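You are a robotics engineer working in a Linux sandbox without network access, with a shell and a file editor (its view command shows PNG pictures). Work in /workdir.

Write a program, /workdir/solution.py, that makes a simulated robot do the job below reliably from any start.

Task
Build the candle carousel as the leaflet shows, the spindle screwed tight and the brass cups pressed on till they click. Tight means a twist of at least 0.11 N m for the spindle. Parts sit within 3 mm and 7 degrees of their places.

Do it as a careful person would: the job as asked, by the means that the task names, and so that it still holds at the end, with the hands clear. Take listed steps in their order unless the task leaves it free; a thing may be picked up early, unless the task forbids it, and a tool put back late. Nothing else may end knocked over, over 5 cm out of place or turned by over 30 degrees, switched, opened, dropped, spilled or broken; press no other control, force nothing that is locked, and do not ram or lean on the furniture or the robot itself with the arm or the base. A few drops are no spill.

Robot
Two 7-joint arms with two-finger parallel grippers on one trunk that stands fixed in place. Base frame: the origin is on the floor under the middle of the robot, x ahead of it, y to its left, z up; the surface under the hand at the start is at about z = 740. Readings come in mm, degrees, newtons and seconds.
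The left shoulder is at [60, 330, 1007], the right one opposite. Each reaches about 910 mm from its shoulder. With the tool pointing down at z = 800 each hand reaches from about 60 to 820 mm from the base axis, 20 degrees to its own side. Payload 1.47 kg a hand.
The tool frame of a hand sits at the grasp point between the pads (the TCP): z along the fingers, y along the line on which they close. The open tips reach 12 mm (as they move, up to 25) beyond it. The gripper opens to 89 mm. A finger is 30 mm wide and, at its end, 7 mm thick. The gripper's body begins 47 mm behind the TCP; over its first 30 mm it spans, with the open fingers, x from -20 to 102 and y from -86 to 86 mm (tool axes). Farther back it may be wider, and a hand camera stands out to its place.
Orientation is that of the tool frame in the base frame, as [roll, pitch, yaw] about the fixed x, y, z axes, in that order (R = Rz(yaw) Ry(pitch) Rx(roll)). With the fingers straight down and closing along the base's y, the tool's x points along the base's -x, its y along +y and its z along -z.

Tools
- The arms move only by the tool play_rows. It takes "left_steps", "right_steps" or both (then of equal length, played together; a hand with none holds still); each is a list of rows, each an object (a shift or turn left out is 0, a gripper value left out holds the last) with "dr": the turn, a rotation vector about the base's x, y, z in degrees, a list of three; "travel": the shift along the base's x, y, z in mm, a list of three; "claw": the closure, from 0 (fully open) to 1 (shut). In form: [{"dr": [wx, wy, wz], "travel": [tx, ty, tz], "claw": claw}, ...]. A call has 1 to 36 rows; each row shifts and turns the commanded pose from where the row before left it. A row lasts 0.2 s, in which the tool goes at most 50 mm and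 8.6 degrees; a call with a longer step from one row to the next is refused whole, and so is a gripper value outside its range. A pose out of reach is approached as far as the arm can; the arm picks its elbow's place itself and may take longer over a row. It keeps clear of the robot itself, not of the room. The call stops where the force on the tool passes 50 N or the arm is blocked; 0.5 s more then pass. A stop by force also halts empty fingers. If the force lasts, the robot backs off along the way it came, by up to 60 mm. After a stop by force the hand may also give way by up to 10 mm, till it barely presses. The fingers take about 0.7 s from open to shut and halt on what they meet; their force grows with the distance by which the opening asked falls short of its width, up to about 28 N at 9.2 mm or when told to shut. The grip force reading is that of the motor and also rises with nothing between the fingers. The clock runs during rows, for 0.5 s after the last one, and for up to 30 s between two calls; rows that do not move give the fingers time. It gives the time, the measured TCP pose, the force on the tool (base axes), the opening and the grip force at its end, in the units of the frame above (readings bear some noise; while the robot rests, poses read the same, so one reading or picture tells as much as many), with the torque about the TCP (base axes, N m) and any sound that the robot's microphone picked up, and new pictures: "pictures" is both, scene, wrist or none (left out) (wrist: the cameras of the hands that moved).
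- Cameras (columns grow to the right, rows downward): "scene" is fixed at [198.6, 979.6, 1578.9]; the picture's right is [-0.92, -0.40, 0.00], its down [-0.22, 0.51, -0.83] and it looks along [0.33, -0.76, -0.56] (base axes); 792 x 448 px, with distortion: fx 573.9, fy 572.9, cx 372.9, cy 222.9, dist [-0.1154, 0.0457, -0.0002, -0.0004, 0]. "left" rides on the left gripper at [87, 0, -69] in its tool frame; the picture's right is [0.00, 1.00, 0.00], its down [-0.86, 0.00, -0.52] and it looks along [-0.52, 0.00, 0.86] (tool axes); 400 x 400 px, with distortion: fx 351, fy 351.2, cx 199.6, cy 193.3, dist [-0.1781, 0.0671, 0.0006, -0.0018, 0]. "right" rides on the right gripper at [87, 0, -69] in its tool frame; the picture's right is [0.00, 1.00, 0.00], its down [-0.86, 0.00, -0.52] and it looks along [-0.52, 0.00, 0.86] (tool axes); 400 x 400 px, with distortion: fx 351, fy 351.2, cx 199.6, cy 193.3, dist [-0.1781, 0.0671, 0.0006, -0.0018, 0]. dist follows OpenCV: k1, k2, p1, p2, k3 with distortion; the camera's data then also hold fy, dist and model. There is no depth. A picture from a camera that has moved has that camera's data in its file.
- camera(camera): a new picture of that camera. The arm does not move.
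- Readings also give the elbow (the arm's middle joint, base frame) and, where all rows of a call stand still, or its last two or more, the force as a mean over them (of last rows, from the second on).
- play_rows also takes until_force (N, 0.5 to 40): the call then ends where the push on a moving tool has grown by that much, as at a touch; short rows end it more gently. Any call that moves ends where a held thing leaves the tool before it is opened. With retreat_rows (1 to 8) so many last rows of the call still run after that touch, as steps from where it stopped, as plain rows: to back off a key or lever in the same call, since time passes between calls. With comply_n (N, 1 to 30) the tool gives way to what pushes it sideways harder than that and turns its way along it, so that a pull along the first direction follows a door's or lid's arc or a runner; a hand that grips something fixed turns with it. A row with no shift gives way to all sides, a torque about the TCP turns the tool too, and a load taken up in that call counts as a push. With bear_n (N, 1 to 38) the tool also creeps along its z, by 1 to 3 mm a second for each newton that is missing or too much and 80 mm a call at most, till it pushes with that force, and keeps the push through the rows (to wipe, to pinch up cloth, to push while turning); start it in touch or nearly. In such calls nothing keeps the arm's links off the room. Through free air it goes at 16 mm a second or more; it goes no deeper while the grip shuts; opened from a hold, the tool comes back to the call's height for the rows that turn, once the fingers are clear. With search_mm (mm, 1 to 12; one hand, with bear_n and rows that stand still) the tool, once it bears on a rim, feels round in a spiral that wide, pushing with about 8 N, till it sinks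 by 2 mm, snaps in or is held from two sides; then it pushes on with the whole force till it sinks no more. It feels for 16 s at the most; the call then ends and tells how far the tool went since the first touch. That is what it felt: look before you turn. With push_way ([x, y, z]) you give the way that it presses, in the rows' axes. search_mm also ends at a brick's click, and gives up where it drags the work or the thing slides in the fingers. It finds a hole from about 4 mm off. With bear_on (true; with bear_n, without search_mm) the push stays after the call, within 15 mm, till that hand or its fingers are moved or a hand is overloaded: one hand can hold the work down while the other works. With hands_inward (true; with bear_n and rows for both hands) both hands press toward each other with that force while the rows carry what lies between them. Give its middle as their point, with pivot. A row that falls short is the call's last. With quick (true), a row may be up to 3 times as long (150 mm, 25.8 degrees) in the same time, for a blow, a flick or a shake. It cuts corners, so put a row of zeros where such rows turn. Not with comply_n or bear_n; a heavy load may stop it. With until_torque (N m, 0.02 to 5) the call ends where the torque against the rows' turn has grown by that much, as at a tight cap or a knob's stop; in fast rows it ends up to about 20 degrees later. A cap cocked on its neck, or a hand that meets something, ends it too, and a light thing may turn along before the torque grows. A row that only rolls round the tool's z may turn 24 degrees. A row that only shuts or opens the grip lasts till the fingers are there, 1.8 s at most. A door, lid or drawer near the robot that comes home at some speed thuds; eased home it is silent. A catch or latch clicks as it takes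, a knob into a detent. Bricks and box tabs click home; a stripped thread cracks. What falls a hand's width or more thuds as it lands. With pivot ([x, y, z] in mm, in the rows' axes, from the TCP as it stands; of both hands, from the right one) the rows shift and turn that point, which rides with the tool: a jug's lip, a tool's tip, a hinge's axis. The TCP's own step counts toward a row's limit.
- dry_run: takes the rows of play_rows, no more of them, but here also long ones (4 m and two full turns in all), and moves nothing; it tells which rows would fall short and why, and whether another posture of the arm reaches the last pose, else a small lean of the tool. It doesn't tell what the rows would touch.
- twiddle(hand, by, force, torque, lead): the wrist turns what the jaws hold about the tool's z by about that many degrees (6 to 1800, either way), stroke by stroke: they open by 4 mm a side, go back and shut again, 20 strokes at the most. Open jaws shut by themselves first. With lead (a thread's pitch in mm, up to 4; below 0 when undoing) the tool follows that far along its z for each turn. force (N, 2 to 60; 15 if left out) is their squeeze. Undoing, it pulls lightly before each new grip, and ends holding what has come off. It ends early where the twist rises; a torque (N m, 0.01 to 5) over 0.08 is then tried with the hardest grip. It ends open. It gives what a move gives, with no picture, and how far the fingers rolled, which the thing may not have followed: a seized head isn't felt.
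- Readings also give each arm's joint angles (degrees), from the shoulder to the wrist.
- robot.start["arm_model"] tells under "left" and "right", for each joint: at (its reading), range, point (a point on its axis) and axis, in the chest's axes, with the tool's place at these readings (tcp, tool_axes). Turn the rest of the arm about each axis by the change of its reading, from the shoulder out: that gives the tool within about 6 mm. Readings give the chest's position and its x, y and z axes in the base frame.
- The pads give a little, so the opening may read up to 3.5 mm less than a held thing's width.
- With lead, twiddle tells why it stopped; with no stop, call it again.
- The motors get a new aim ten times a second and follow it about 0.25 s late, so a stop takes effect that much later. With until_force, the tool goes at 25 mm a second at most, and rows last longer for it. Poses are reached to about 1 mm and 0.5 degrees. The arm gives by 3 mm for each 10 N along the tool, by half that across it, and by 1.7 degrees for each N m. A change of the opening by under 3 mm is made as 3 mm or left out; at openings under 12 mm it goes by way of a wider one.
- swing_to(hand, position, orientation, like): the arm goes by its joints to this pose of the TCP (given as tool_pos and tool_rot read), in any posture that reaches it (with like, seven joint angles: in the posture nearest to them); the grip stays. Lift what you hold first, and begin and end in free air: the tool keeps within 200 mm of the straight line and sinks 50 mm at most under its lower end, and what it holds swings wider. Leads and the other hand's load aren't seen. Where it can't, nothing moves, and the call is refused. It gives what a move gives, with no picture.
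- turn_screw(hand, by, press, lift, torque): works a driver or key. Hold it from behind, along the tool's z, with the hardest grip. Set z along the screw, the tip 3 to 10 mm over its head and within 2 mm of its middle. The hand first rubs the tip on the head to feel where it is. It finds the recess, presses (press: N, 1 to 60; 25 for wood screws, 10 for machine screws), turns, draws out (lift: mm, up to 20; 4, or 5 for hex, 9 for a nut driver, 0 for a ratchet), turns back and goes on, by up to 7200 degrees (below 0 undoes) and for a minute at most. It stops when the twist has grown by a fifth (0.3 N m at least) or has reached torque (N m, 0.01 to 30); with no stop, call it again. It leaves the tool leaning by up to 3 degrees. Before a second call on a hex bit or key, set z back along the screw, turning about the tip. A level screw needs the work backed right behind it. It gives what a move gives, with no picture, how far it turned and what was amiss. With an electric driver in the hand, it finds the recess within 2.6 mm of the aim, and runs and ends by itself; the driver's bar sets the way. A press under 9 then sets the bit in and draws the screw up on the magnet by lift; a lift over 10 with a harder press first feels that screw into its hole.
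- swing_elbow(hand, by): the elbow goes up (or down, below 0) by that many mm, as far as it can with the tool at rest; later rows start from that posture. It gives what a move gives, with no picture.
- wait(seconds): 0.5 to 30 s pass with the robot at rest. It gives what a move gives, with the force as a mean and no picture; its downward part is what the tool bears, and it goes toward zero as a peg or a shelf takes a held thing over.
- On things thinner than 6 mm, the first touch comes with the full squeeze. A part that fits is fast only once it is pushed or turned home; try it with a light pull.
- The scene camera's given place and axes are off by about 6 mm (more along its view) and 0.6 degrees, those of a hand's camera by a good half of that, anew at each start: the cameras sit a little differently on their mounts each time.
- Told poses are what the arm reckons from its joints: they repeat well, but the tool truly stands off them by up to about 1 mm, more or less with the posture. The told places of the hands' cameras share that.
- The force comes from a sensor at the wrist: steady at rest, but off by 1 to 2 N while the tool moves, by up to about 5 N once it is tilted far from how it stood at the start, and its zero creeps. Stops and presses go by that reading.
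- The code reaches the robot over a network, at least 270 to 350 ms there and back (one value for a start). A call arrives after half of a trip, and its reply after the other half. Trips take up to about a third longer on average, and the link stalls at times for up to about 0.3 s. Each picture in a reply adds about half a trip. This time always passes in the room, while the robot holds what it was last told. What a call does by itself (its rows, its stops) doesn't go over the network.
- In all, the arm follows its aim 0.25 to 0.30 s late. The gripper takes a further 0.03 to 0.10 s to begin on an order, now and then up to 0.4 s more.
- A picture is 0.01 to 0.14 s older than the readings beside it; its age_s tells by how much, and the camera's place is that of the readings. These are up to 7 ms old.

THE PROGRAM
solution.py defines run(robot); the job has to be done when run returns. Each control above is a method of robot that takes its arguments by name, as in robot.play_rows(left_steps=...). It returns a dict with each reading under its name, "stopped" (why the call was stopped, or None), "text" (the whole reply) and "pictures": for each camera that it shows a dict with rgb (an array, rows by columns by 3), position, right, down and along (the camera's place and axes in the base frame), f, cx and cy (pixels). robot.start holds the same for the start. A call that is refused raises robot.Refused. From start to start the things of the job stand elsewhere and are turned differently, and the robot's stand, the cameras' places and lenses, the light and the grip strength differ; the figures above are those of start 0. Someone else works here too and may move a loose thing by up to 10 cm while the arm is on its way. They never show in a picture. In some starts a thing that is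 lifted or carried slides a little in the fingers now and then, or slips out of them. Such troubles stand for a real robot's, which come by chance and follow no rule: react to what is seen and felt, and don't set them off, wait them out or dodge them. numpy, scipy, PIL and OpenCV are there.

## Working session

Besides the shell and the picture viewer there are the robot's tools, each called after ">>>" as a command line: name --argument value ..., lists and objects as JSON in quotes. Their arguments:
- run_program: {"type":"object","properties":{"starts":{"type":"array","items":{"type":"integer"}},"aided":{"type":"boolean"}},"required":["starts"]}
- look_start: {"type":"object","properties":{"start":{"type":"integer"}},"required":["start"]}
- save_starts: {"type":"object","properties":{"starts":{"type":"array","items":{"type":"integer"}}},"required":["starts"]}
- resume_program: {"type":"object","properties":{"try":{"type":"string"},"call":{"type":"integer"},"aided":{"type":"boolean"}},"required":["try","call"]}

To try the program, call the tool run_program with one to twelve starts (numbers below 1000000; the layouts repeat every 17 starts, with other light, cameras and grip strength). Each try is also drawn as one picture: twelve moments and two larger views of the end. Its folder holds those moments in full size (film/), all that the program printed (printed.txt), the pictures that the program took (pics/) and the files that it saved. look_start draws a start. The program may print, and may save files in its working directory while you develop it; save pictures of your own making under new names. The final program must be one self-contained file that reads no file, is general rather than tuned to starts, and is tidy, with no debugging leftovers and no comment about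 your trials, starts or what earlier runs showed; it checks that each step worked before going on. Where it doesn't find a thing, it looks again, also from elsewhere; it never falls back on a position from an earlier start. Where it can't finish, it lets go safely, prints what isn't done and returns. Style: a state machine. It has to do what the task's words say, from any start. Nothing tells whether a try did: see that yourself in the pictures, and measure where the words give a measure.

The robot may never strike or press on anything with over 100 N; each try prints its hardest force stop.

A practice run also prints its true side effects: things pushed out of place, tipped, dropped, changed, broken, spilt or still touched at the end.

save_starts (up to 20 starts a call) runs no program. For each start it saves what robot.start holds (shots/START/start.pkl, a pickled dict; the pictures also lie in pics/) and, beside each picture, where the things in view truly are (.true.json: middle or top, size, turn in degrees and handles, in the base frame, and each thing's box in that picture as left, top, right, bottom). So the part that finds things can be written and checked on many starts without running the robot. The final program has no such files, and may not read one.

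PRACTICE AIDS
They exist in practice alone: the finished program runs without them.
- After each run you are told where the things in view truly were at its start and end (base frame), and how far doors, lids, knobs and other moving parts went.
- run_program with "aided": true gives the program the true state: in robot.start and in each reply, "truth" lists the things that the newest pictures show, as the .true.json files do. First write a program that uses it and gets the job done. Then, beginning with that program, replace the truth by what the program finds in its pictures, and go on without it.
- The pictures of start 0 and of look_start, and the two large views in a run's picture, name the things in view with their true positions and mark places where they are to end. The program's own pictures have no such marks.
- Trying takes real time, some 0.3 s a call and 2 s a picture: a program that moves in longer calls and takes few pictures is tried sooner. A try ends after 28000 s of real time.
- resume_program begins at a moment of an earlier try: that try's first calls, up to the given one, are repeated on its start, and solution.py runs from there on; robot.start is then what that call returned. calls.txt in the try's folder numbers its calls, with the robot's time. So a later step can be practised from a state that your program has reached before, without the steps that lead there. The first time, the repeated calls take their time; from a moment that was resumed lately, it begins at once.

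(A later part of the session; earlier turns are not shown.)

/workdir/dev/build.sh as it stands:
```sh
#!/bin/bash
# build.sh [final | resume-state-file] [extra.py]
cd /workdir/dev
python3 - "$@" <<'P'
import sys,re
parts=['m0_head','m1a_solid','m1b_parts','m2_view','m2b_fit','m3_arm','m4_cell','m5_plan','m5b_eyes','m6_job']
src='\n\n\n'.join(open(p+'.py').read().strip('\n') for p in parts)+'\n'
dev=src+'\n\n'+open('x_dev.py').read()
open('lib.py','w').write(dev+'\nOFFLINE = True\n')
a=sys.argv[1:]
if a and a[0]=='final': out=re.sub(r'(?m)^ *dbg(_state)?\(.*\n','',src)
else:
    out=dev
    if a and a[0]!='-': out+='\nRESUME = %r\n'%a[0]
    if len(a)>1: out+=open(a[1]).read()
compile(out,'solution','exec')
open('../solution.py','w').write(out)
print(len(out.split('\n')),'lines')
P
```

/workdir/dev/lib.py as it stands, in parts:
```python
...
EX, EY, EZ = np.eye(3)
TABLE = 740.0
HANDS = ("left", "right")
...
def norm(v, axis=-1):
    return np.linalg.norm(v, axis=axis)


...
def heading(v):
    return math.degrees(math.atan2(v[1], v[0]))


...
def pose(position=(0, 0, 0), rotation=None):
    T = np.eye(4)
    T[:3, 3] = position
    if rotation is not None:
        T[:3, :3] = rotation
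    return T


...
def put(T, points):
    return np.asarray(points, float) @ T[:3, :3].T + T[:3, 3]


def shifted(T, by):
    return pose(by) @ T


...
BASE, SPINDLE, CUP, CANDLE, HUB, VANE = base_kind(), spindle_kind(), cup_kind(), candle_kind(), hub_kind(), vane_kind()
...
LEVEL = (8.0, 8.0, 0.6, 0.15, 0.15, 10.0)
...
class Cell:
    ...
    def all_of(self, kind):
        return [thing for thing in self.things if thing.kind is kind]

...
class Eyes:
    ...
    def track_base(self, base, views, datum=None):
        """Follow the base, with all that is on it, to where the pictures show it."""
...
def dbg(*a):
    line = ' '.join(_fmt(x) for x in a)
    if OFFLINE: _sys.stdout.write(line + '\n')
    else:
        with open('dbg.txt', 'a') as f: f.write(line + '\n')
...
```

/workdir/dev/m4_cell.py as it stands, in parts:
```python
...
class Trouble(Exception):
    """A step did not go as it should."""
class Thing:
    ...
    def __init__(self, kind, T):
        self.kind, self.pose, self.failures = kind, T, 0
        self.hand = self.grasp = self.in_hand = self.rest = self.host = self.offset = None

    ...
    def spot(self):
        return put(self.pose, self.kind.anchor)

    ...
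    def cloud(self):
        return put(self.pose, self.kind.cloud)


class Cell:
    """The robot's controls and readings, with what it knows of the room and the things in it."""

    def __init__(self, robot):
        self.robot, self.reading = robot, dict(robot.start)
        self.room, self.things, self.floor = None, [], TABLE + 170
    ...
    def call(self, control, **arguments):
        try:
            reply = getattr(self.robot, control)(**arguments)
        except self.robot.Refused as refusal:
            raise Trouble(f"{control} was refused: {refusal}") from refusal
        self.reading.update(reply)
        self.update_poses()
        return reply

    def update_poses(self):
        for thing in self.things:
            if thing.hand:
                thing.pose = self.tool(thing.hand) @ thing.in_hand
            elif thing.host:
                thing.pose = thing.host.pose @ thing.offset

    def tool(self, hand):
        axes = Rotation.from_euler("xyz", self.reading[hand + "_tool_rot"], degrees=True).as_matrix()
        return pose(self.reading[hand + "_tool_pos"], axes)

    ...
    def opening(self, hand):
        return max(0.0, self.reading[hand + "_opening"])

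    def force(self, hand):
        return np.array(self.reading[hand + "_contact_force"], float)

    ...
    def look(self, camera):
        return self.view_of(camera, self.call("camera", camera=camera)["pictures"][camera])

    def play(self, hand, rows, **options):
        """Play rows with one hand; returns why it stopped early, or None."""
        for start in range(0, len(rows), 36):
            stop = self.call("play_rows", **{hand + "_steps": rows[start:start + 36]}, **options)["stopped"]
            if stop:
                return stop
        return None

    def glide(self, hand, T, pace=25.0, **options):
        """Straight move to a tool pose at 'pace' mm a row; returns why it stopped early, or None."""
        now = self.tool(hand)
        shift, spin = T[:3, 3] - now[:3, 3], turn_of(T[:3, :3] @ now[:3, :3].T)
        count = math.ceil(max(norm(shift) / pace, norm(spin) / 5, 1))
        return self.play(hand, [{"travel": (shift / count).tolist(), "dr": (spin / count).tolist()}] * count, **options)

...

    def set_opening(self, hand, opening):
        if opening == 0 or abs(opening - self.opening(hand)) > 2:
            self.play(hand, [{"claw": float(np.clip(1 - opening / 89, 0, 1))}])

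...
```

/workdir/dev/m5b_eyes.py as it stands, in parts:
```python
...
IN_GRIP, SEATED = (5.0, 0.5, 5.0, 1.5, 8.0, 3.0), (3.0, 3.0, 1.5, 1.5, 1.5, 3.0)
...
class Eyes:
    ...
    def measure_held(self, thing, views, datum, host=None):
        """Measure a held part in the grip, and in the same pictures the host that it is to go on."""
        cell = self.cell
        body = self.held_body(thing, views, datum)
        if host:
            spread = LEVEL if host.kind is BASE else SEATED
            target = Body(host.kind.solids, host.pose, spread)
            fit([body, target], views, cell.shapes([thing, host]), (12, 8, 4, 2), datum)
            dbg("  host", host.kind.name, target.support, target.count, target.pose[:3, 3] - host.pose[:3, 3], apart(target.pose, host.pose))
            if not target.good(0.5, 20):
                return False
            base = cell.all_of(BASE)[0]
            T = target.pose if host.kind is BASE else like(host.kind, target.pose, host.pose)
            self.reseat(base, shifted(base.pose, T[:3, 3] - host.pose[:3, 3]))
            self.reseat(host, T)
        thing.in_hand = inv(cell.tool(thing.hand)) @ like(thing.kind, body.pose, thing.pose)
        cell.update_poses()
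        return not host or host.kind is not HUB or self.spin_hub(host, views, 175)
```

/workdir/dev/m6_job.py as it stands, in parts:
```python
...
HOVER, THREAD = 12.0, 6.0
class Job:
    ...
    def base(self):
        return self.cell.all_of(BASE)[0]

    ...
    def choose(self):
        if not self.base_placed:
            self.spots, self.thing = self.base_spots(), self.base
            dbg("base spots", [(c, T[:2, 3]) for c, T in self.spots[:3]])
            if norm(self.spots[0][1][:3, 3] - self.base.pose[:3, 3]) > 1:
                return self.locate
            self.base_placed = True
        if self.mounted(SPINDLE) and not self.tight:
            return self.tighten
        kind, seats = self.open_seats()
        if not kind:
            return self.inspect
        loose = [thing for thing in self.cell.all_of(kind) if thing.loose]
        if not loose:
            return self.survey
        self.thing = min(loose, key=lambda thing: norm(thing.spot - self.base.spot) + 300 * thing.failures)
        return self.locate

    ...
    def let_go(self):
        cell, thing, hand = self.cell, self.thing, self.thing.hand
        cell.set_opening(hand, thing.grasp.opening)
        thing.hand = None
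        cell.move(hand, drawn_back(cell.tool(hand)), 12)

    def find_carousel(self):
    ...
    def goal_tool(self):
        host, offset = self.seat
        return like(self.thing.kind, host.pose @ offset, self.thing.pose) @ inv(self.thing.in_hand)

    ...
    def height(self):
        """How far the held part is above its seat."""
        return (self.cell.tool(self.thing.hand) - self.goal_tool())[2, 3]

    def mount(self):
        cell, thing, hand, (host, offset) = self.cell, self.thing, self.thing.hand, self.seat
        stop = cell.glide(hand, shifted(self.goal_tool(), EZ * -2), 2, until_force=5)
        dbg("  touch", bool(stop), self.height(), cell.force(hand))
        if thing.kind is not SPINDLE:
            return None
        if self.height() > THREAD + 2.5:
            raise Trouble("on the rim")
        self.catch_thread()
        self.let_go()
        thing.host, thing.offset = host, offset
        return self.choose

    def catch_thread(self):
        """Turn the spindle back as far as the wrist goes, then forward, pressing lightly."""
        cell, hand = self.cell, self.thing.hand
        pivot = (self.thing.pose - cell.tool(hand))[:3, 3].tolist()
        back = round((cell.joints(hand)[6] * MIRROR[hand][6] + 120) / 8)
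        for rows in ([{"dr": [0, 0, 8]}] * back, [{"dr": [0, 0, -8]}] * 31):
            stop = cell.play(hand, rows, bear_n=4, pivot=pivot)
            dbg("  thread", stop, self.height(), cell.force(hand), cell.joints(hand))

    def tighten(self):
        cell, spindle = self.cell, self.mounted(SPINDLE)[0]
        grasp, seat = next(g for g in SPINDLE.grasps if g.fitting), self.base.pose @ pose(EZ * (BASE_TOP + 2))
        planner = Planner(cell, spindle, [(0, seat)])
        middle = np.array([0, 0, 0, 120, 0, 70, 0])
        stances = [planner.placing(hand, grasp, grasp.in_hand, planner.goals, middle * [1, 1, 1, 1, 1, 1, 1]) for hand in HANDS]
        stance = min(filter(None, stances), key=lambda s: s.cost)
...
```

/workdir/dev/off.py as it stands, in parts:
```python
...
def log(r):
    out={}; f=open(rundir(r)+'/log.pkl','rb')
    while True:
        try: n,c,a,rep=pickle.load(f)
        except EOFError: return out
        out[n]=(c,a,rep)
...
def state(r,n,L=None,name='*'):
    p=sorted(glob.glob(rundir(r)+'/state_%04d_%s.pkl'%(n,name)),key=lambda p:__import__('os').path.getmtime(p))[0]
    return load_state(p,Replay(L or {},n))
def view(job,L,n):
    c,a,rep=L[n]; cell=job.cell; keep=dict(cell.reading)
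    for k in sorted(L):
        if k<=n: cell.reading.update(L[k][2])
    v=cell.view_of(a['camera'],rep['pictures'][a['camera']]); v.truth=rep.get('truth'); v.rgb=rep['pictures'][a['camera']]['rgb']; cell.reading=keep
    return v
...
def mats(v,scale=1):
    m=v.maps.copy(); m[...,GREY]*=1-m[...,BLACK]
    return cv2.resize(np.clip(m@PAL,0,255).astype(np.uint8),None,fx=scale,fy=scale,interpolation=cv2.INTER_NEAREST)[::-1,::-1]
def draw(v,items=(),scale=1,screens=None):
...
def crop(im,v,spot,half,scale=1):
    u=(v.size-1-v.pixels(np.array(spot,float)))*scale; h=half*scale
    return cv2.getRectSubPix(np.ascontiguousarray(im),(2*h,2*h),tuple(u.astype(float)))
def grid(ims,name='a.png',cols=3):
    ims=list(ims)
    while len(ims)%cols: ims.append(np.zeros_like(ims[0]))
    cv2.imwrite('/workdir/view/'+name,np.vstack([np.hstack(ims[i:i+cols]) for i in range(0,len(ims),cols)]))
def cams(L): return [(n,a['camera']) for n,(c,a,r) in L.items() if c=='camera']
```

View /workdir/start0/pics/000_scene.png

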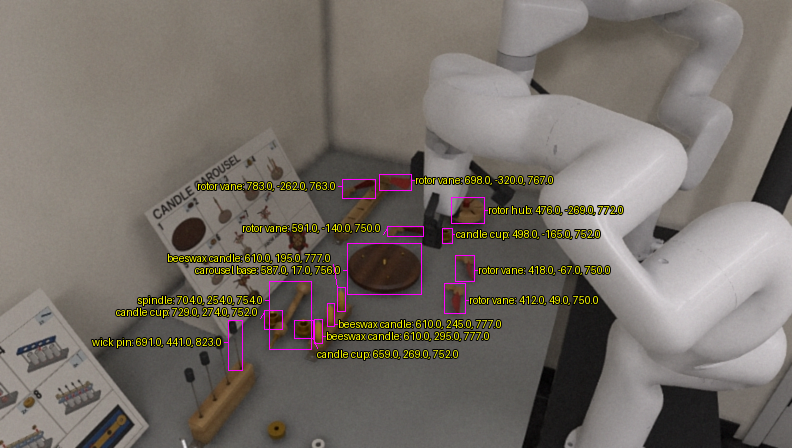

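```bash
cd /workdir; cat runs/010_start0/dbg.txt | cut -c1-260 | head -90; ls runs/009_start0 | head -80
```

```text
== mount call 209 t 552 real 363 cpu 2 cup
push None 1.70 [416.3 172.3 802.2] [-1.70 0.70 2.50] [-0.04 -0.06 0.00] ()
push None 1.70 [416.3 172.2 802.2] [-2.50 1.00 5.10] [0.00 -0.02 -0.01] ()
push None 1.60 [416.4 172.2 802.1] [-3.50 1.60 7.80] [0.01 0.01 0.00] ()
push None 1.60 [416.4 172.2 802.1] [-4.50 1.90 10.0] [0.02 0.03 -0.01] ()
push None 1.40 [416.8 171.7 801.9] [-4.80 2.20 12.4] [0.01 0.05 0.00] ()
push None 1.40 [416.8 171.7 801.9] [-4.70 2.20 12.4] [0.01 0.05 0.00] ()
push None 1.40 [417.8 171.8 801.9] [-4.20 2.10 14.1] [0.14 0.01 -0.01] ()
push None 1.30 [417.7 171.6 801.8] [-5.00 2.00 16.8] [0.14 0.07 -0.01] ()
push None 1.10 [417.8 171.6 801.6] [-6.00 2.50 19.1] [0.11 0.10 -0.01] ()
push None 0.50 [418.1 171.6 801.0] [-6.40 2.70 20.8] [0.15 0.13 -0.01] ()
push None 0.50 [418.2 171.6 801.0] [-7.70 3.20 24.4] [0.19 0.20 -0.02] ()
push None 0.40 [418.3 171.6 800.9] [-8.50 3.80 27.0] [0.16 0.22 -0.01] ()
push None -0.00 [418.6 171.5 800.5] [-8.20 3.50 27.8] [0.18 0.22 0.00] ()
push None -0.20 [418.6 171.3 800.3] [-7.40 3.00 28.5] [0.18 0.20 -0.02] ()
t: 569.0
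left_tool_pos: [418.6, 171.3, 800.3]
left_tool_rot: [179.6, 20.8, -19.2]
left_contact_force: [-7.4, 3.0, 28.5]
left_ft_torque: [0.18, 0.2, -0.02]
left_opening: 22.4
left_grip_force: 28.1
left_joint angles: [16.7, 16.2, 6.4, 124.6, 0.0, 60.0, 4.1]
left_elbow: [185.1, 286.0, 1274.1]
right_tool_pos: [338.5, 45.1, 878.8]
right_tool_rot: [179.9, 36.7, -120.2]
right_contact_force: [0.4, -0.7, 0.3]
right_ft_torque: [0.07, 0.07, 0.07]
right_opening: 38.5
right_grip_force: 0.0
right_joint angles: [34.1, 2.8, 3.2, 140.1, -101.0, -13.4, -97.1]
right_elbow: [113.0, -290.0, 1296.9]
left joints allow a turn about the tool's z of: [220.0, -180.0]
chest position: [-0.6, -0.2, 1007.0]
chest axes: [[1.0, 0.0, 0.0005], [0.0, 1.0, 0.0001], [-0.0005, -0.0001, 1.0]] (stopped text t left_tool_pos left_tool_rot left_contact_force left_ft_torque left_opening left_grip_force left_joint angles left_elbow right_tool_pos right_tool_rot right_contact_fo
   call 225 play_rows None (heard: snap)
push None -0.80 [420.4 170.6 799.7] [-6.00 2.60 28.1] [0.12 -0.08 0.03] (heard: snap)
push None -0.80 [420.4 170.6 799.7] [-6.80 3.00 29.6] [0.12 -0.02 0.04] ()
(((373.0 207.0 756.0) 0) ((498.0 -165.0 752.0) 0) ((416.0 172.0 774.0) 0) ((729.0 274.0 752.0) 0))
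up None -0.80 [420.4 170.6 799.7] [-5.00 2.10 24.3] [0.12 -0.07 0.01] ()
up None -0.80 [420.5 170.6 799.7] [-2.50 1.10 18.8] [0.10 -0.05 0.04] ()
up None -0.80 [420.4 170.6 799.7] [-1.80 0.70 16.8] [0.10 -0.09 0.05] ()
up None -0.80 [420.4 170.6 799.7] [0.00 0.00 11.6] [0.05 -0.18 0.06] ()
up None -0.80 [420.1 170.7 799.7] [1.50 -0.90 6.60] [0.03 -0.28 0.02] ()
(((373.0 207.0 756.0) 0) ((498.0 -165.0 752.0) 0) ((415.0 172.0 774.0) 0) ((729.0 274.0 752.0) 0))
(((373.0 207.0 756.0) 0) ((498.0 -165.0 752.0) 0) ((415.0 172.0 774.0) 0) ((729.0 274.0 752.0) 0))
end real 399
candle [610.8 194.0 778.8] [-0.00 0.00 1.00] 
candle [610.8 244.3 778.8] [-0.01 0.00 1.00] 
candle [611.3 294.3 777.6] [-0.01 0.01 1.00] 
base [370.3 208.4 761.3] [0.00 -0.00 1.00] 
hub [474.8 -268.0 775.2] [-0.00 0.00 1.00] 
vane [558.1 -367.3 753.7] [-0.95 -0.31 0.01] 
vane [678.3 -319.5 778.0] [-0.05 -0.01 1.00] 
vane [572.2 -151.4 753.3] [0.02 -1.00 0.01] 
vane [397.3 66.3 753.8] [-0.99 -0.13 0.01] 
vane [401.3 -52.1 753.6] [-0.96 -0.28 0.01] 
vane [769.2 -277.7 771.2] [0.28 -0.96 -0.00] 
spindle [370.4 208.2 836.3] [0.00 -0.00 1.00] mounted
cup [498.8 -164.6 749.9] [-0.00 0.00 1.00] 
cup [416.6 171.6 770.3] [-0.01 0.00 1.00] left
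cup [730.0 273.1 749.7] [0.00 0.00 1.00] 
calls.txt
dbg.txt
film
film.png
log.pkl
pics
printed.txt
solution.py
state_0000_orient.pkl
state_0000_survey.pkl
state_0021_calibrate.pkl
state_0048_choose.pkl
state_0048_locate.pkl
state_0052_pick.pkl
state_0061_bring.pkl
state_0068_find_carousel.pkl
state_0072_choose.pkl
state_0072_locate.pkl
state_0076_pick.pkl
state_0086_bring.pkl
state_0086_hand_over.pkl
state_0105_bring.pkl
state_0108_aim.pkl
state_0121_mount.pkl
state_0127_choose.pkl
state_0127_tighten.pkl
state_0154_tighten.pkl
state_0170_find_carousel.pkl
state_0177_choose.pkl
state_0177_locate.pkl
state_0182_pick.pkl
state_0193_bring.pkl
state_0197_aim.pkl
state_0209_mount.pkl
```

```bash
cd /workdir; cat runs/009_start0/dbg.txt | cut -c1-220
```

```text
== orient call 0 t 0 real 0 cpu 2 None
room [613.4 241.3 740.1] 0.29 0.95 299
== survey call 0 t 0 real 5 cpu 7 None
  refit candle [613.6 191.3 780.1] 0.84 48 0.76 1703.8
  refit candle [613.3 241.3 780.1] 0.65 28 0.86 1336.7
  refit candle [613.1 291.3 780.1] 0.84 21 0.74 790.1
  search base [603.4 -48.7 755.0] 321 ([588.0 14.9 762.1] 0.95 389 0.76)
  search hub [719.9 167.3 755.0] 291 None
  search hub [703.0 288.1 755.0] 267 None
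  search hub [711.0 243.2 755.0] 234 None
  search hub [420.0 -104.6 755.0] 205 None
  search hub [612.3 -148.6 755.0] 166 None
  search hub [523.5 -280.4 755.0] 161 ([475.3 -270.1 775.1] 1.00 156 0.88)
  search vane [558.5 -361.1 755.0] 195 ([559.3 -369.5 753.8] 0.96 149 0.69)
  search vane [686.3 -323.5 755.0] 180 ([680.9 -322.0 773.0] 1.00 91 0.39)
  search vane [574.2 -150.5 755.0] 159 ([571.7 -154.0 753.4] 0.94 143 0.64)
  search vane [398.2 70.5 755.0] 143 ([397.0 63.1 753.9] 0.99 128 0.66)
  search vane [398.4 -52.2 755.0] 134 ([401.9 -55.7 753.7] 0.98 119 0.64)
  search vane [784.9 -276.4 755.0] 75 ([768.2 -279.6 771.5] 0.91 89 0.56)
  search spindle [719.7 170.6 755.0] 287 ([713.9 231.7 754.1] 0.81 271 0.85)
  search cup [494.1 -164.7 755.0] 206 ([502.3 -166.7 749.9] 0.94 46 0.57)
  search cup [731.5 270.9 755.0] 188 ([732.8 271.9 749.9] 0.80 52 0.66)
  search cup [658.3 264.7 755.0] 163 ([664.7 267.9 749.9] 0.78 57 0.54)
== calibrate call 21 t 42 real 43 cpu 21 None
calibrated 0.87 1517 (0.72 0.01 0.08 0.84 0.71 0.09 0.81 0.89 0.09 0.89) (([2.82 -3.05 -0.04] [-0.17 0.19 -0.09]) ([-0.92 -0.44 -0.24] [-0.01 0.55 -0.04]))
room [610.3 245.4 740.0] 0.10 0.97 657
  refit candle [615.7 192.8 775.3] 0.89 54 0.65 1838.4
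  refit candle [615.1 242.5 775.2] 0.83 30 0.81 1480.2
  refit candle [615.7 292.8 775.2] 0.84 16 0.80 698.6
  refit hub [475.3 -270.1 775.1] 0.99 154 0.90 14375.4
  refit vane [559.3 -369.5 753.8] 0.96 149 0.83 5355.2
  refit vane [680.9 -322.0 773.0] 0.99 96 0.69 4659.6
  refit vane [571.7 -154.0 753.4] 0.95 143 0.78 5037.8
  refit vane [397.0 63.1 753.9] 0.96 128 0.77 4596.2
  refit vane [401.9 -55.7 753.7] 0.98 119 0.81 4341.8
  refit vane [768.2 -279.6 771.5] 0.94 90 0.68 2648.3
  refit spindle [713.9 231.7 754.1] 0.85 265 0.82 10723.0
  refit cup [502.3 -166.7 749.9] 0.94 47 0.67 2566.3
  refit cup [732.8 271.9 749.9] 0.83 52 0.44 4793.3
  refit cup [664.7 267.9 749.9] 0.89 57 0.69 2976.6
  search cup [731.4 272.7 755.0] 195 ([729.1 274.7 750.1] 0.90 54 0.59)
== choose call 48 t 109 real 89 cpu 30 None
base spots ((48.7 [370.0 210.0]) (49.7 [370.0 225.0]) (50.1 [370.0 195.0]))
== locate call 48 t 109 real 89 cpu 30 base
  search hub [589.4 16.5 755.0] 18 None
  search hub [645.0 6.99 755.0] 13 None
  search spindle [589.4 16.5 755.0] 18 None
  search spindle [646.5 4.95 755.0] 12 None
== pick call 52 t 121 real 97 cpu 31 base
pick left 3 56.6 [33.4 32.4 -1.28 106.9 -15.5 28.7 -134.0] [0.26 0.00 -0.97]
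  before 0.92 467 0.76 (1.86 0.10)
  in None [0.30 -0.73 0.24] [-0.10 0.00 0.50]
  shut 5.50 6 26.8 [0.20 -0.40 0.60]
== bring call 61 t 150 real 123 cpu 41 base
bring 53.9 [25.2 4.05 -1.95 143.1 -5.04 47.7 -12.0] [-0.21 0.16 -0.97]
   call 66 play_rows stopped in row 8 (left hand): the force on the tool changed by as much as was asked; the commanded pose now lies on the row's line, as far along as the tool got ()
  lowered stopped in row 8 (left hand): the force on the tool changed by as much as was asked; the commanded pose now lies on the row's line, as far along as the tool got 0.53 [-0.30 -0.10 -2.60]
== find_carousel call 68 t 166 real 139 cpu 43 base
== choose call 72 t 172 real 144 cpu 44 base
== locate call 72 t 172 real 144 cpu 44 spindle
  refit candle [610.7 195.8 779.5] 0.85 22 0.73 402.6
  refit candle [610.5 246.5 779.5] 0.84 31 0.81 673.9
  refit candle [615.2 295.2 777.5] 0.90 27 0.90 509.1
  refit spindle [709.1 234.4 754.2] 0.94 223 0.91 4697.3
  refit cup [660.2 270.6 750.3] 0.75 48 0.78 1756.0
  refit cup [729.1 274.7 750.1] 0.88 43 0.61 2469.5
  search hub [656.6 252.5 755.0] 36 None
  search hub [689.7 330.4 755.0] 35 None
  search hub [741.0 265.1 755.0] 33 None
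  search hub [642.0 280.4 755.0] 15 None
  search hub [671.2 285.8 755.0] 11 None
  search hub [721.5 284.0 755.0] 10 None
== pick call 76 t 179 real 151 cpu 46 spindle
pick left 0 23.4 [8.43 51.0 0.72 74.1 1.41 55.5 -74.0] [-0.01 -0.03 -1.00]
  before 0.92 391 0.95 (1.54 0.26)
  in None [-0.63 -0.90 -0.05] [-0.20 -0.30 0.50]
  shut 13.6 14 28.4 [-0.10 -0.50 0.40]
== bring call 86 t 198 real 164 cpu 48 spindle
== hand_over call 86 t 198 real 164 cpu 48 spindle
meeting 39.5 [604.3 48.6 954.6] [-0.19 -0.81 -0.56] [0.30 0.50 -0.81] [-0.03 30.9 12.5 90.9 52.9 71.9 54.0] [22.2 6.23 6.27 113.4 31.6 32.9 112.0]
  held spindle 0.87 235 0.69 [-0.17 -0.77 -0.15] (0.81 0.55)
  held spindle 0.84 322 0.61 [0.85 -1.72 -0.99] (2.16 0.22)
  in None [-0.18 0.51 0.81] [0.10 -0.50 -0.20]
  shut 26.0 26 27.9 [2.10 -1.40 0.20]
== bring call 105 t 229 real 194 cpu 50 spindle
bring 7.03 [60.7 32.3 -0.94 81.1 0.55 66.5 104.0] [-0.00 -0.00 -1.00]
== aim call 108 t 236 real 201 cpu 51 spindle
  held spindle 0.81 237 0.84 [-0.26 1.04 0.47] (1.17 0.25)
  host base 0.93 281 [-2.23 1.04 -0.77] (2.57 0.14)
  aim [-0.72 1.68 -8.92] 0.16
  held spindle 0.85 236 0.84 [-0.24 0.09 0.17] (0.31 0.45)
  host base 0.90 269 [-0.26 0.07 -0.12] (0.30 0.09)
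  aim [0.05 0.11 -0.37] 0.08
== mount call 121 t 251 real 215 cpu 51 spindle
   call 122 play_rows stopped in row 9 (right hand): the force on the tool changed by as much as was asked; the commanded pose now lies on the row's line, as far along as the tool got ()
  touch True 5.67 [0.10 -0.10 0.20]
  thread None 5.07 [-0.60 -0.10 3.10] [31.8 38.3 40.1 80.1 -24.7 70.3 -105.6]
  thread None 4.17 [-0.20 -2.20 4.30] [62.0 32.4 -2.20 80.4 1.20 67.6 127.6]
== choose call 127 t 272 real 236 cpu 52 spindle
== tighten call 127 t 272 real 236 cpu 52 spindle
  tighten left [23.4 -23.6 -2.31 148.6 -1.04 55.1 -22.0] [0.40 -1.73 1.00]
  in None [0.30 0.21 0.35] [-0.30 -0.10 0.80]
  shut 26.0 26 27.9 [-0.30 -0.40 0.90]
  twiddle 1440.0 None [1.17 0.14 -1.05]
  twiddle 720.0 None [-0.73 0.34 -1.45]
   call 147 twiddle it turns too hard, or the strokes slip, at about 0.15 N m ()
  twiddle 164.0 it turns too hard, or the strokes slip, at about 0.15 N m [0.27 -0.06 -2.35]
  twiddle 0.00 None [-0.03 0.14 -0.55]
== tighten call 154 t 462 real 354 cpu 52 spindle
  tighten left [19.4 -23.6 1.91 148.5 0.90 55.1 -12.0] [-0.33 -0.24 -0.04]
  in None [-0.38 -0.16 0.21] [-0.60 0.40 0.00]
  shut 26.0 26 28.0 [-0.90 0.40 0.20]
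  twists 0.00 (0.20 0.17)
== find_carousel call 170 t 487 real 372 cpu 52 spindle
   swing dq 7.59 [24.2 -2.60 -6.50 129.9 2.70 60.9 16.1] [16.6 -2.43 1.08 129.7 3.08 61.1 16.0]
== choose call 177 t 496 real 378 cpu 53 spindle
== locate call 177 t 496 real 378 cpu 54 cup
  refit candle [610.7 192.2 781.3] 0.96 65 0.77 1084.2
  refit candle [611.9 245.9 775.9] 0.94 64 0.85 1034.2
  refit candle [611.3 293.4 775.7] 0.94 31 0.96 560.5
  refit cup [660.7 266.9 749.8] 0.91 77 0.79 2512.4
  refit cup [730.6 271.7 749.8] 0.79 67 0.72 1880.5
  search hub [672.9 274.0 755.0] 38 None
  search hub [713.6 279.5 755.0] 35 None
  search hub [644.4 273.7 755.0] 31 None
  search hub [545.5 209.5 755.0] 23 None
  search hub [639.6 137.9 755.0] 21 None
  search hub [641.9 201.8 755.0] 18 None
== pick call 182 t 508 real 388 cpu 57 cup
pick left 5 11.6 [4.53 57.9 0.16 58.3 2.90 83.6 8.00] [-0.34 -0.03 -0.94]
  before 0.92 133 0.75 (0.88 1.41)
  in None [0.58 0.42 -0.75] [-0.30 0.20 -0.20]
  shut 22.4 23 27.8 [-0.60 0.00 0.00]
== bring call 193 t 527 real 403 cpu 61 cup
bring 5.69 [18.2 15.0 5.21 126.1 0.13 58.9 4.00] [-0.32 0.11 -0.94]
== aim call 197 t 534 real 411 cpu 61 cup
  held cup 0.78 56 0.71 [-0.87 0.24 2.42] (2.58 1.75)
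  host base 0.71 189 [0.17 0.18 -0.65] (0.70 0.28)
  aim [-0.04 0.97 -7.16] 0.96
  held cup 0.83 64 0.66 [-1.12 -0.15 1.94] (2.24 1.33)
  host base 0.73 187 [0.05 0.07 -0.06] (0.10 0.66)
  aim [-0.33 -0.55 -0.42] 0.82
== mount call 209 t 550 real 429 cpu 63 cup
   call 210 play_rows stopped in row 7 (left hand): the force on the tool changed by as much as was asked; the commanded pose now lies on the row's line, as far along as the tool got ()
  touch True 1.70 [-0.70 0.30 -0.10]
end real 432
candle [610.8 194.0 778.8] [-0.00 0.00 1.00] 
candle [610.8 244.3 778.8] [-0.01 0.00 1.00] 
candle [611.3 294.3 777.6] [-0.01 0.01 1.00] 
base [370.3 208.4 761.3] [0.00 -0.00 1.00] 
hub [474.8 -268.0 775.2] [-0.00 0.00 1.00] 
vane [558.1 -367.3 753.7] [-0.95 -0.31 0.01] 
vane [678.3 -319.5 778.0] [-0.05 -0.01 1.00] 
vane [572.2 -151.4 753.3] [0.02 -1.00 0.01] 
vane [397.3 66.3 753.8] [-0.99 -0.13 0.01] 
vane [401.3 -52.1 753.6] [-0.96 -0.28 0.01] 
vane [769.2 -277.7 771.2] [0.28 -0.96 -0.00] 
spindle [370.4 208.2 836.3] [0.00 -0.00 1.00] mounted
cup [498.8 -164.6 749.9] [-0.00 0.00 1.00] 
cup [412.2 173.2 772.8] [-0.00 -0.01 1.00] left
cup [730.0 273.1 749.7] [0.00 0.00 1.00] 
```

```bash
cd /workdir/dev; python3 - <<'P'
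import re
s=open('m4_cell.py').read()
s=s.replace('''        self.reading.update(reply)
        self.update_poses()
        return reply
''','''        self.reading.update(reply)
        self.update_poses()
        for thing in self.things:
            if thing.hand and self.opening(thing.hand) < 0.3 * thing.grasp.width:
                thing.lose()
                raise Trouble(f"the {thing.kind.name} has slipped out of the fingers")
        return reply
''')
s=s.replace('''        self.kind, self.pose, self.failures = kind, T, 0
''','''        self.kind, self.pose = kind, T
''')
s=s.replace('''        return put(self.pose, self.kind.cloud)

''','''        return put(self.pose, self.kind.cloud)

    def lose(self):
        """It is no longer where it was: the table below is the first place to look."""
        self.hand = self.host = None
        self.pose = shifted(self.pose, EZ * (TABLE - self.cloud[:, 2].min()))

''')
s=s.replace('''    def set_opening(self''','''    def press(self, hand, push, zero):
        """One step toward an upward force on the tool and none sideways; the arm gives most along the fingers."""
        along, lack = self.tool(hand)[:3, 2], EZ * push - (self.force(hand) - zero)
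        self.play(hand, [{"travel": (-0.15 * lack - 0.22 * along * (along @ lack)).tolist()}])
        return self.force(hand)[2] - zero[2]

    def heard(self):
        return " ".join(line for line in self.reading["text"].splitlines() if line.startswith("heard"))

    def set_opening(self''')
open('m4_cell.py','w').write(s)

s=open('m5b_eyes.py').read()
s=s.replace("spread = LEVEL if host.kind is BASE else SEATED","spread = SEATED if host.kind is HUB else LEVEL")
open('m5b_eyes.py','w').write(s)

s=open('m6_job.py').read()
s=s.replace("norm(thing.spot - self.base.spot) + 300 * thing.failures","norm(thing.spot - self.base.spot)")
a=s.index("    def mount(self):"); b=s.index("    def catch_thread")
s=s[:a]+'''    def mount(self):
        cell, thing, hand, (host, offset) = self.cell, self.thing, self.thing.hand, self.seat
        zero = cell.force(hand)
        stop = cell.glide(hand, shifted(self.goal_tool(), EZ * -6), 2, until_force=4)
        dbg("  touch", bool(stop), self.height(), cell.force(hand), zero)
        if thing.kind is SPINDLE:
            if self.height() > THREAD + 2.5:
                raise Trouble("on the rim")
            self.catch_thread()
        else:
            for push in range(10, 56, 6) if thing.kind is CUP else (4, 6, 6):
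                felt = cell.press(hand, min(push, 48), zero)
                dbg("  press", push, self.height(), cell.force(hand) - zero, np.array(cell.reading[hand + "_ft_torque"]), cell.heard())
                if "snap" in cell.heard() or "click" in cell.heard():
                    break
            for _ in range(5):
                felt = cell.press(hand, 0, zero)
                dbg("  ease", self.height(), cell.force(hand) - zero)
                if felt < 3:
                    break
        self.let_go()
        thing.host, thing.offset = host, offset
        cell.update_poses()
        views = [cell.look(h) for h in HANDS]
        dbg("  truth", [(t["name"], t["centre"], t["tilt"]) for t in cell.reading.get("truth", []) if norm(np.array(t["centre"])[:2] - self.base.spot[:2]) < 130])
        return self.choose

'''+s[b:]
s=s.replace('''        cell.set_opening(hand, thing.grasp.opening)
        thing.hand = None
''','''        thing.hand = None
        cell.set_opening(hand, thing.grasp.opening)
''')
open('m6_job.py','w').write(s)
P
./build.sh /workdir/runs/009_start0/state_0209_mount.pkl
```

```text
2108 lines
```

>>> resume_program --try "009_start0" --call 209 --aided true

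```text
start 0: the program ran to its end; ended at 787 s after 144 calls; force stops 0; side effects: carousel candle2 is still touched; picture: runs/011_start0/film.png
truly, at the start (base frame, mm): carousel base middle [587.0, 17.0, 756.0], turned -89.0 degrees; beeswax candle middle [610.0, 295.0, 777.0], turned -90.0 degrees; beeswax candle middle [610.0, 245.0, 777.0], turned -90.0 degrees; beeswax candle middle [610.0, 195.0, 777.0], turned -90.0 degrees; rotor hub middle [476.0, -269.0, 772.0], turned -162.0 degrees; rotor vane middle [412.0, 49.0, 750.0], turned 97.0 degrees; rotor vane middle [418.0, -67.0, 750.0], turned 106.0 degrees; rotor vane middle [591.0, -140.0, 750.0], turned -179.0 degrees; rotor vane middle [576.0, -381.0, 750.0], turned 108.0 degrees; rotor vane middle [783.0, -262.0, 763.0], turned -164.0 degrees; rotor vane middle [698.0, -320.0, 767.0], turned -180.0 degrees; candle cup middle [498.0, -165.0, 752.0], turned -30.0 degrees; candle cup middle [659.0, 269.0, 752.0], turned -128.0 degrees; candle cup middle [729.0, 274.0, 752.0], turned 19.0 degrees; spindle middle [704.0, 254.0, 754.0], turned 98.0 degrees; wick pin middle [691.0, 441.0, 823.0], turned -90.0 degrees
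truly, at the end (base frame, mm): carousel base middle [363.0, 209.0, 756.0], turned -10.0 degrees; beeswax candle middle [610.0, 295.0, 777.0], turned -90.0 degrees; beeswax candle middle [610.0, 245.0, 777.0], turned -90.0 degrees; beeswax candle middle [405.0, 177.0, 831.0], turned 29.0 degrees; rotor hub middle [476.0, -269.0, 772.0], turned -162.0 degrees; rotor vane middle [412.0, 49.0, 750.0], turned 97.0 degrees; rotor vane middle [418.0, -67.0, 750.0], turned 106.0 degrees; rotor vane middle [591.0, -140.0, 750.0], turned -179.0 degrees; rotor vane middle [783.0, -262.0, 763.0], turned -164.0 degrees; rotor vane middle [698.0, -320.0, 767.0], turned -180.0 degrees; candle cup middle [311.0, 190.0, 774.0], turned -112.0 degrees; candle cup middle [405.0, 173.0, 774.0], turned -153.0 degrees; candle cup middle [373.0, 263.0, 774.0], turned -73.0 degrees; spindle middle [363.0, 209.0, 857.0], turned 83.0 degrees; spacer middle [500.0, 505.0, 750.0], turned -90.0 degrees; thumb nut middle [580.0, 505.0, 748.0], turned 90.0 degrees
aim: host lost
```

```bash
cd /workdir; cut -c1-330 runs/011_start0/dbg.txt | grep -v "search hub"
```

```text
== mount call 209 t 550 real 385 cpu 2 cup
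   call 210 play_rows stopped in row 7 (left hand): the force on the tool changed by as much as was asked; the commanded pose now lies on the row's line, as far along as the tool got ()
  touch True 2.00 [-1.00 0.40 0.10] [-0.60 0.20 -1.30]
  press 10 1.80 [-3.00 1.50 8.50] [-0.02 -0.05 0.00] 
  press 16 1.70 [-2.40 1.40 12.9] [0.02 -0.05 0.00] 
  press 22 0.90 [-3.30 1.60 20.2] [0.08 0.05 0.00] 
  press 28 0.50 [-3.00 1.60 24.9] [0.12 0.07 -0.01] 
  press 34 0.40 [-3.20 2.10 31.2] [0.10 0.16 0.00] 
   call 216 play_rows None (heard: snap)
  press 40 -0.70 [-4.20 2.20 36.1] [0.14 0.07 0.01] heard: snap
  ease -0.70 [2.60 -1.70 7.20]
  ease -0.70 [2.20 -0.90 3.90]
  ease -0.60 [1.10 -0.60 1.20]
  truth ((carousel base (367.0 211.0 756.0) 0) (candle cup (409.0 175.0 774.0) 0) (spindle (367.0 211.0 857.0) 0))
== choose call 223 t 565 real 404 cpu 2 cup
== locate call 223 t 565 real 404 cpu 3 cup
  refit candle [611.3 294.3 777.6] 0.76 54 0.81 925.5
  refit cup [730.0 273.1 749.7] 0.73 67 0.61 2557.4
== pick call 230 t 582 real 417 cpu 6 cup
pick left 5 12.1 [3.35 41.9 0.23 95.4 19.5 25.8 138.0] [0.30 -0.17 -0.94]
  before 0.74 115 0.67 (1.45 3.37)
  in None [0.45 0.31 0.69] [-0.80 0.20 -0.10]
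  shut 22.4 23 27.8 [0.00 -0.10 1.10]
== bring call 238 t 603 real 435 cpu 11 cup
bring 9.10 [-8.99 -1.11 11.5 149.0 25.7 44.7 42.0] [-0.17 -0.29 -0.94]
== aim call 241 t 609 real 442 cpu 11 cup
  held cup 0.78 60 0.64 [-0.94 1.55 1.90] (2.63 3.16)
  host base 0.73 200 [-2.05 2.34 0.61] (3.17 0.58)
  aim [-3.72 3.71 -5.03] 2.84
  held cup 0.75 59 0.62 [0.68 -0.60 -0.47] (1.02 1.36)
  host base 0.74 192 [-0.01 0.47 -0.02] (0.47 0.07)
  aim [-1.14 -2.14 -1.62] 1.78
  held cup 0.83 68 0.55 [-0.78 0.22 2.14] (2.28 1.83)
  host base 0.74 192 [0.11 -0.34 -0.09] (0.37 0.09)
  aim [-0.57 -0.23 1.40] 3.15
  held cup 0.84 68 0.61 [-2.02 -0.30 1.78] (2.71 2.84)
  host base 0.67 172 [-0.22 0.10 0.12] (0.27 0.04)
  aim [0.38 0.24 -0.57] 0.93
== mount call 267 t 638 real 475 cpu 13 cup
   call 268 play_rows stopped in row 7 (left hand): the force on the tool changed by as much as was asked; the commanded pose now lies on the row's line, as far along as the tool got ()
  touch True 1.10 [-0.70 -0.20 0.20] [-0.50 0.20 -1.40]
  press 10 0.90 [-1.10 0.10 5.90] [0.02 -0.14 0.03] 
  press 16 0.40 [-4.40 -0.30 16.4] [0.09 0.03 0.02] 
  press 22 0.30 [-4.20 0.60 19.0] [0.07 0.04 0.01] 
  press 28 0.10 [-5.40 1.30 26.3] [-0.01 0.13 0.00] 
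   call 273 play_rows None (heard: snap)
  press 34 -0.60 [-7.20 2.60 33.1] [0.03 0.02 0.04] heard: snap
  ease -0.80 [1.90 -0.40 2.40]
  truth ((carousel base (364.0 212.0 756.0) 0) (candle cup (406.0 177.0 774.0) 0) (candle cup (374.0 267.0 774.0) 0) (spindle (364.0 212.0 857.0) 0))
== choose call 278 t 651 real 493 cpu 13 cup
== locate call 278 t 651 real 493 cpu 13 cup
  refit hub [474.8 -268.0 775.2] 0.97 201 0.84 10957.2
  refit vane [572.2 -151.4 753.3] 0.97 180 0.88 3195.5
  refit vane [401.3 -52.1 753.6] 0.97 58 0.78 1132.9
  refit cup [498.8 -164.6 749.9] 0.90 83 0.65 2519.4
== pick call 283 t 662 real 501 cpu 15 cup
pick right 5 10.3 [13.9 18.2 0.48 129.5 35.5 35.6 66.0] [-0.05 0.34 -0.94]
  before 0.82 125 0.60 (0.87 2.32)
  in None [0.14 -0.39 0.05] [0.60 -0.10 0.30]
  shut 22.9 23 27.6 [0.20 -0.20 0.50]
== bring call 292 t 686 real 524 cpu 24 cup
bring 11.4 [65.4 26.8 1.03 114.7 -31.2 27.8 -108.0] [0.31 0.12 -0.94]
== aim call 297 t 698 real 537 cpu 25 cup
  held cup 0.86 67 0.77 [-0.85 1.56 1.25] (2.17 2.21)
  host base 0.73 178 [-4.90 1.84 -0.05] (5.23 0.55)
  aim [-4.16 1.78 -7.49] 0.24
  held cup 0.86 70 0.71 [-0.35 -0.06 0.68] (0.77 2.00)
  host base 0.75 172 [-0.45 0.06 0.04] (0.46 0.43)
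  aim [0.29 -0.06 -0.32] 0.97
== mount call 310 t 714 real 555 cpu 27 cup
   call 311 play_rows stopped in row 7 (right hand): the force on the tool changed by as much as was asked; the commanded pose now lies on the row's line, as far along as the tool got ()
  touch True 1.51 [0.50 0.30 0.60] [0.40 0.20 -0.90]
  press 10 1.31 [-0.80 -1.90 6.10] [-0.06 0.07 0.01] 
  press 16 1.31 [-2.20 -3.90 11.1] [-0.13 0.10 0.01] 
  press 22 1.11 [-3.10 -4.90 15.2] [-0.18 0.13 0.03] 
  press 28 0.81 [-3.50 -5.50 20.7] [-0.24 0.13 0.01] 
  press 34 0.51 [-3.10 -5.90 25.1] [-0.22 0.14 0.02] 
   call 317 play_rows None (heard: snap)
  press 40 -0.59 [-5.10 -8.00 30.4] [-0.35 0.16 0.06] heard: snap
  ease -0.39 [1.10 3.70 12.6]
  ease -0.39 [1.30 3.00 6.80]
  ease -0.49 [1.20 2.10 4.60]
  ease -0.49 [1.70 2.00 3.40]
  ease -0.39 [1.50 2.20 3.10]
  truth ((carousel base (363.0 209.0 756.0) 0) (candle cup (311.0 190.0 774.0) 0) (candle cup (405.0 173.0 774.0) 0) (candle cup (373.0 263.0 774.0) 0) (spindle (363.0 209.0 857.0) 0))
== choose call 326 t 732 real 579 cpu 27 cup
== locate call 326 t 732 real 579 cpu 27 candle
  refit candle [610.8 194.0 778.8] 0.92 47 0.81 931.4
  refit candle [610.8 244.3 778.8] 0.79 38 0.84 907.0
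  refit candle [610.0 293.6 777.8] 0.80 40 0.71 847.1
== pick call 334 t 750 real 592 cpu 29 candle
pick left 5 6.05 [11.7 22.5 1.73 124.0 -18.9 14.8 -148.0] [0.34 -0.01 -0.94]
  before 0.95 90 0.85 (0.68 2.54)
  in None [0.11 0.26 -0.36] [0.00 0.50 -0.10]
  shut 14.1 14 27.7 [0.10 0.10 -0.10]
== bring call 343 t 770 real 605 cpu 31 candle
bring 5.61 [24.8 7.62 4.69 130.1 -12.1 60.3 -22.0] [-0.17 0.29 -0.94]
== aim call 347 t 777 real 612 cpu 32 candle
   swing dq 25.2 [65.0 2.00 8.30 134.3 -58.8 34.6 -79.6] [89.9 2.13 -16.9 134.4 -57.9 33.6 -80.0]
   go dq 25.2 gap 104.6 [65.0 2.00 8.30 134.3 -58.8 34.6 -79.6] [89.9 2.13 -16.9 134.4 -57.9 33.6 -80.0]
  held candle 0.79 70 0.57 [0.46 0.29 0.82] (0.98 1.00)
  host cup 0.44 31 [1.71 -6.43 -2.02] (6.96 0.82)
end real 622
candle [405.2 178.3 833.0] [-0.01 0.00 1.00] left
candle [611.0 245.1 778.9] [-0.01 0.02 1.00] 
candle [610.7 294.8 778.9] [0.00 0.01 1.00] 
base [362.7 212.9 761.9] [-0.00 -0.00 1.00] 
hub [475.4 -267.9 774.9] [-0.00 0.00 1.00] 
vane [558.1 -367.3 753.7] [-0.95 -0.31 0.01] 
vane [678.3 -319.5 778.0] [-0.05 -0.01 1.00] 
vane [571.8 -152.1 753.3] [0.02 -1.00 -0.01] 
vane [397.3 66.3 753.8] [-0.99 -0.13 0.01] 
vane [400.1 -52.3 752.9] [-0.96 -0.28 -0.00] 
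vane [769.2 -277.7 771.2] [0.28 -0.96 -0.00] 
spindle [362.4 212.9 836.9] [-0.00 -0.00 1.00] mounted
cup [311.1 193.8 771.7] [-0.00 -0.00 1.00] mounted
cup [405.0 177.8 772.0] [-0.00 -0.00 1.00] mounted
cup [371.9 267.2 772.0] [-0.00 -0.00 1.00] mounted
```

View /workdir/runs/011_start0/film.png

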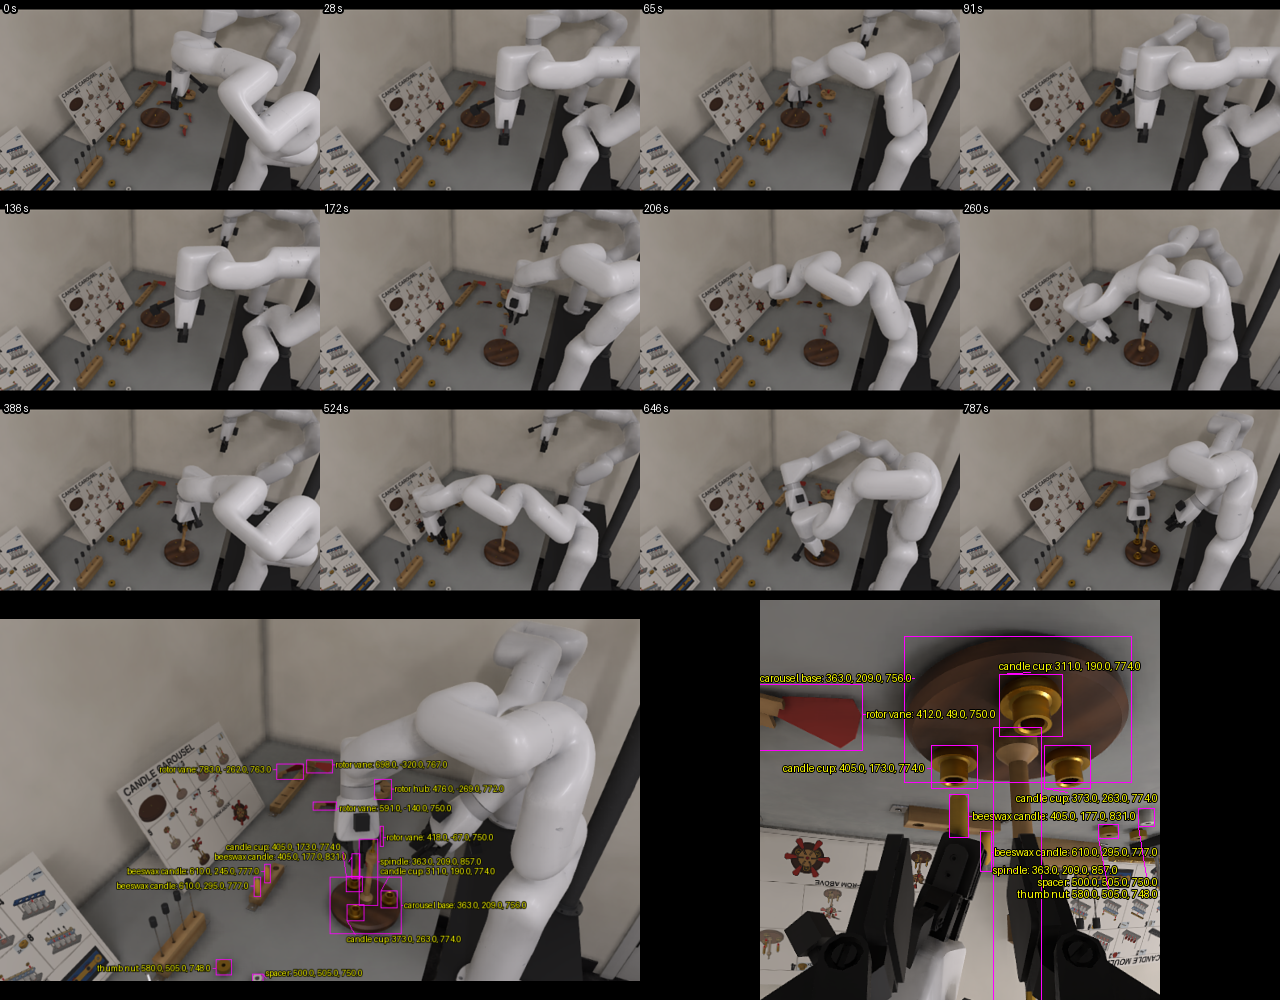

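```bash
cd /workdir/dev; cat > t7.py <<'P'
from off import *
L=log(11); print(cams(L))
job,st=state(11,347,L)
cell=job.cell
ns=[n for n,c in cams(L) if n>347]
vs=[view(job,L,n) for n in ns]
for n in sorted(L): cell.reading.update(L[n][2])
cell.update_poses()
base=job.base
print(job.eyes.track_base(base,vs), base.pose[:3,3], heading(base.pose[:,0]))
for t in cell.all_of(CUP): print(t.pose[:3,3])
ims=[]
for v in vs:
    im=draw(v,[(t.kind.solids,t.pose) for t in cell.things if t.host or t.hand or t is base],4)
    raw=draw(v,[],4)
    host=job.seat[0]
    ims+= [crop(raw,v,host.spot+EZ*15,60,4),crop(im,v,host.spot+EZ*15,60,4),crop(mats(v,4),v,host.spot+EZ*15,60,4)]
grid(ims,'a.png',3)
P
python3 t7.py
```

```text
[(222, 'left'), (223, 'right'), (228, 'left'), (230, 'left'), (234, 'left'), (244, 'right'), (245, 'left'), (250, 'left'), (251, 'right'), (256, 'left'), (257, 'right'), (262, 'left'), (263, 'right'), (277, 'left'), (278, 'right'), (281, 'right'), (283, 'right'), (287, 'right'), (299, 'left'), (300, 'right'), (305, 'right'), (306, 'left'), (325, 'left'), (326, 'right'), (331, 'left'), (334, 'left'), (338, 'left'), (352, 'right'), (353, 'left')]
False [362.7957161  212.96071742 739.88961375] -39.648245113857236
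[311.14439878 193.81823929 761.67738441]
[405.05910317 177.85253985 762.03057085]
[371.92814691 267.16846682 761.9603775 ]
```

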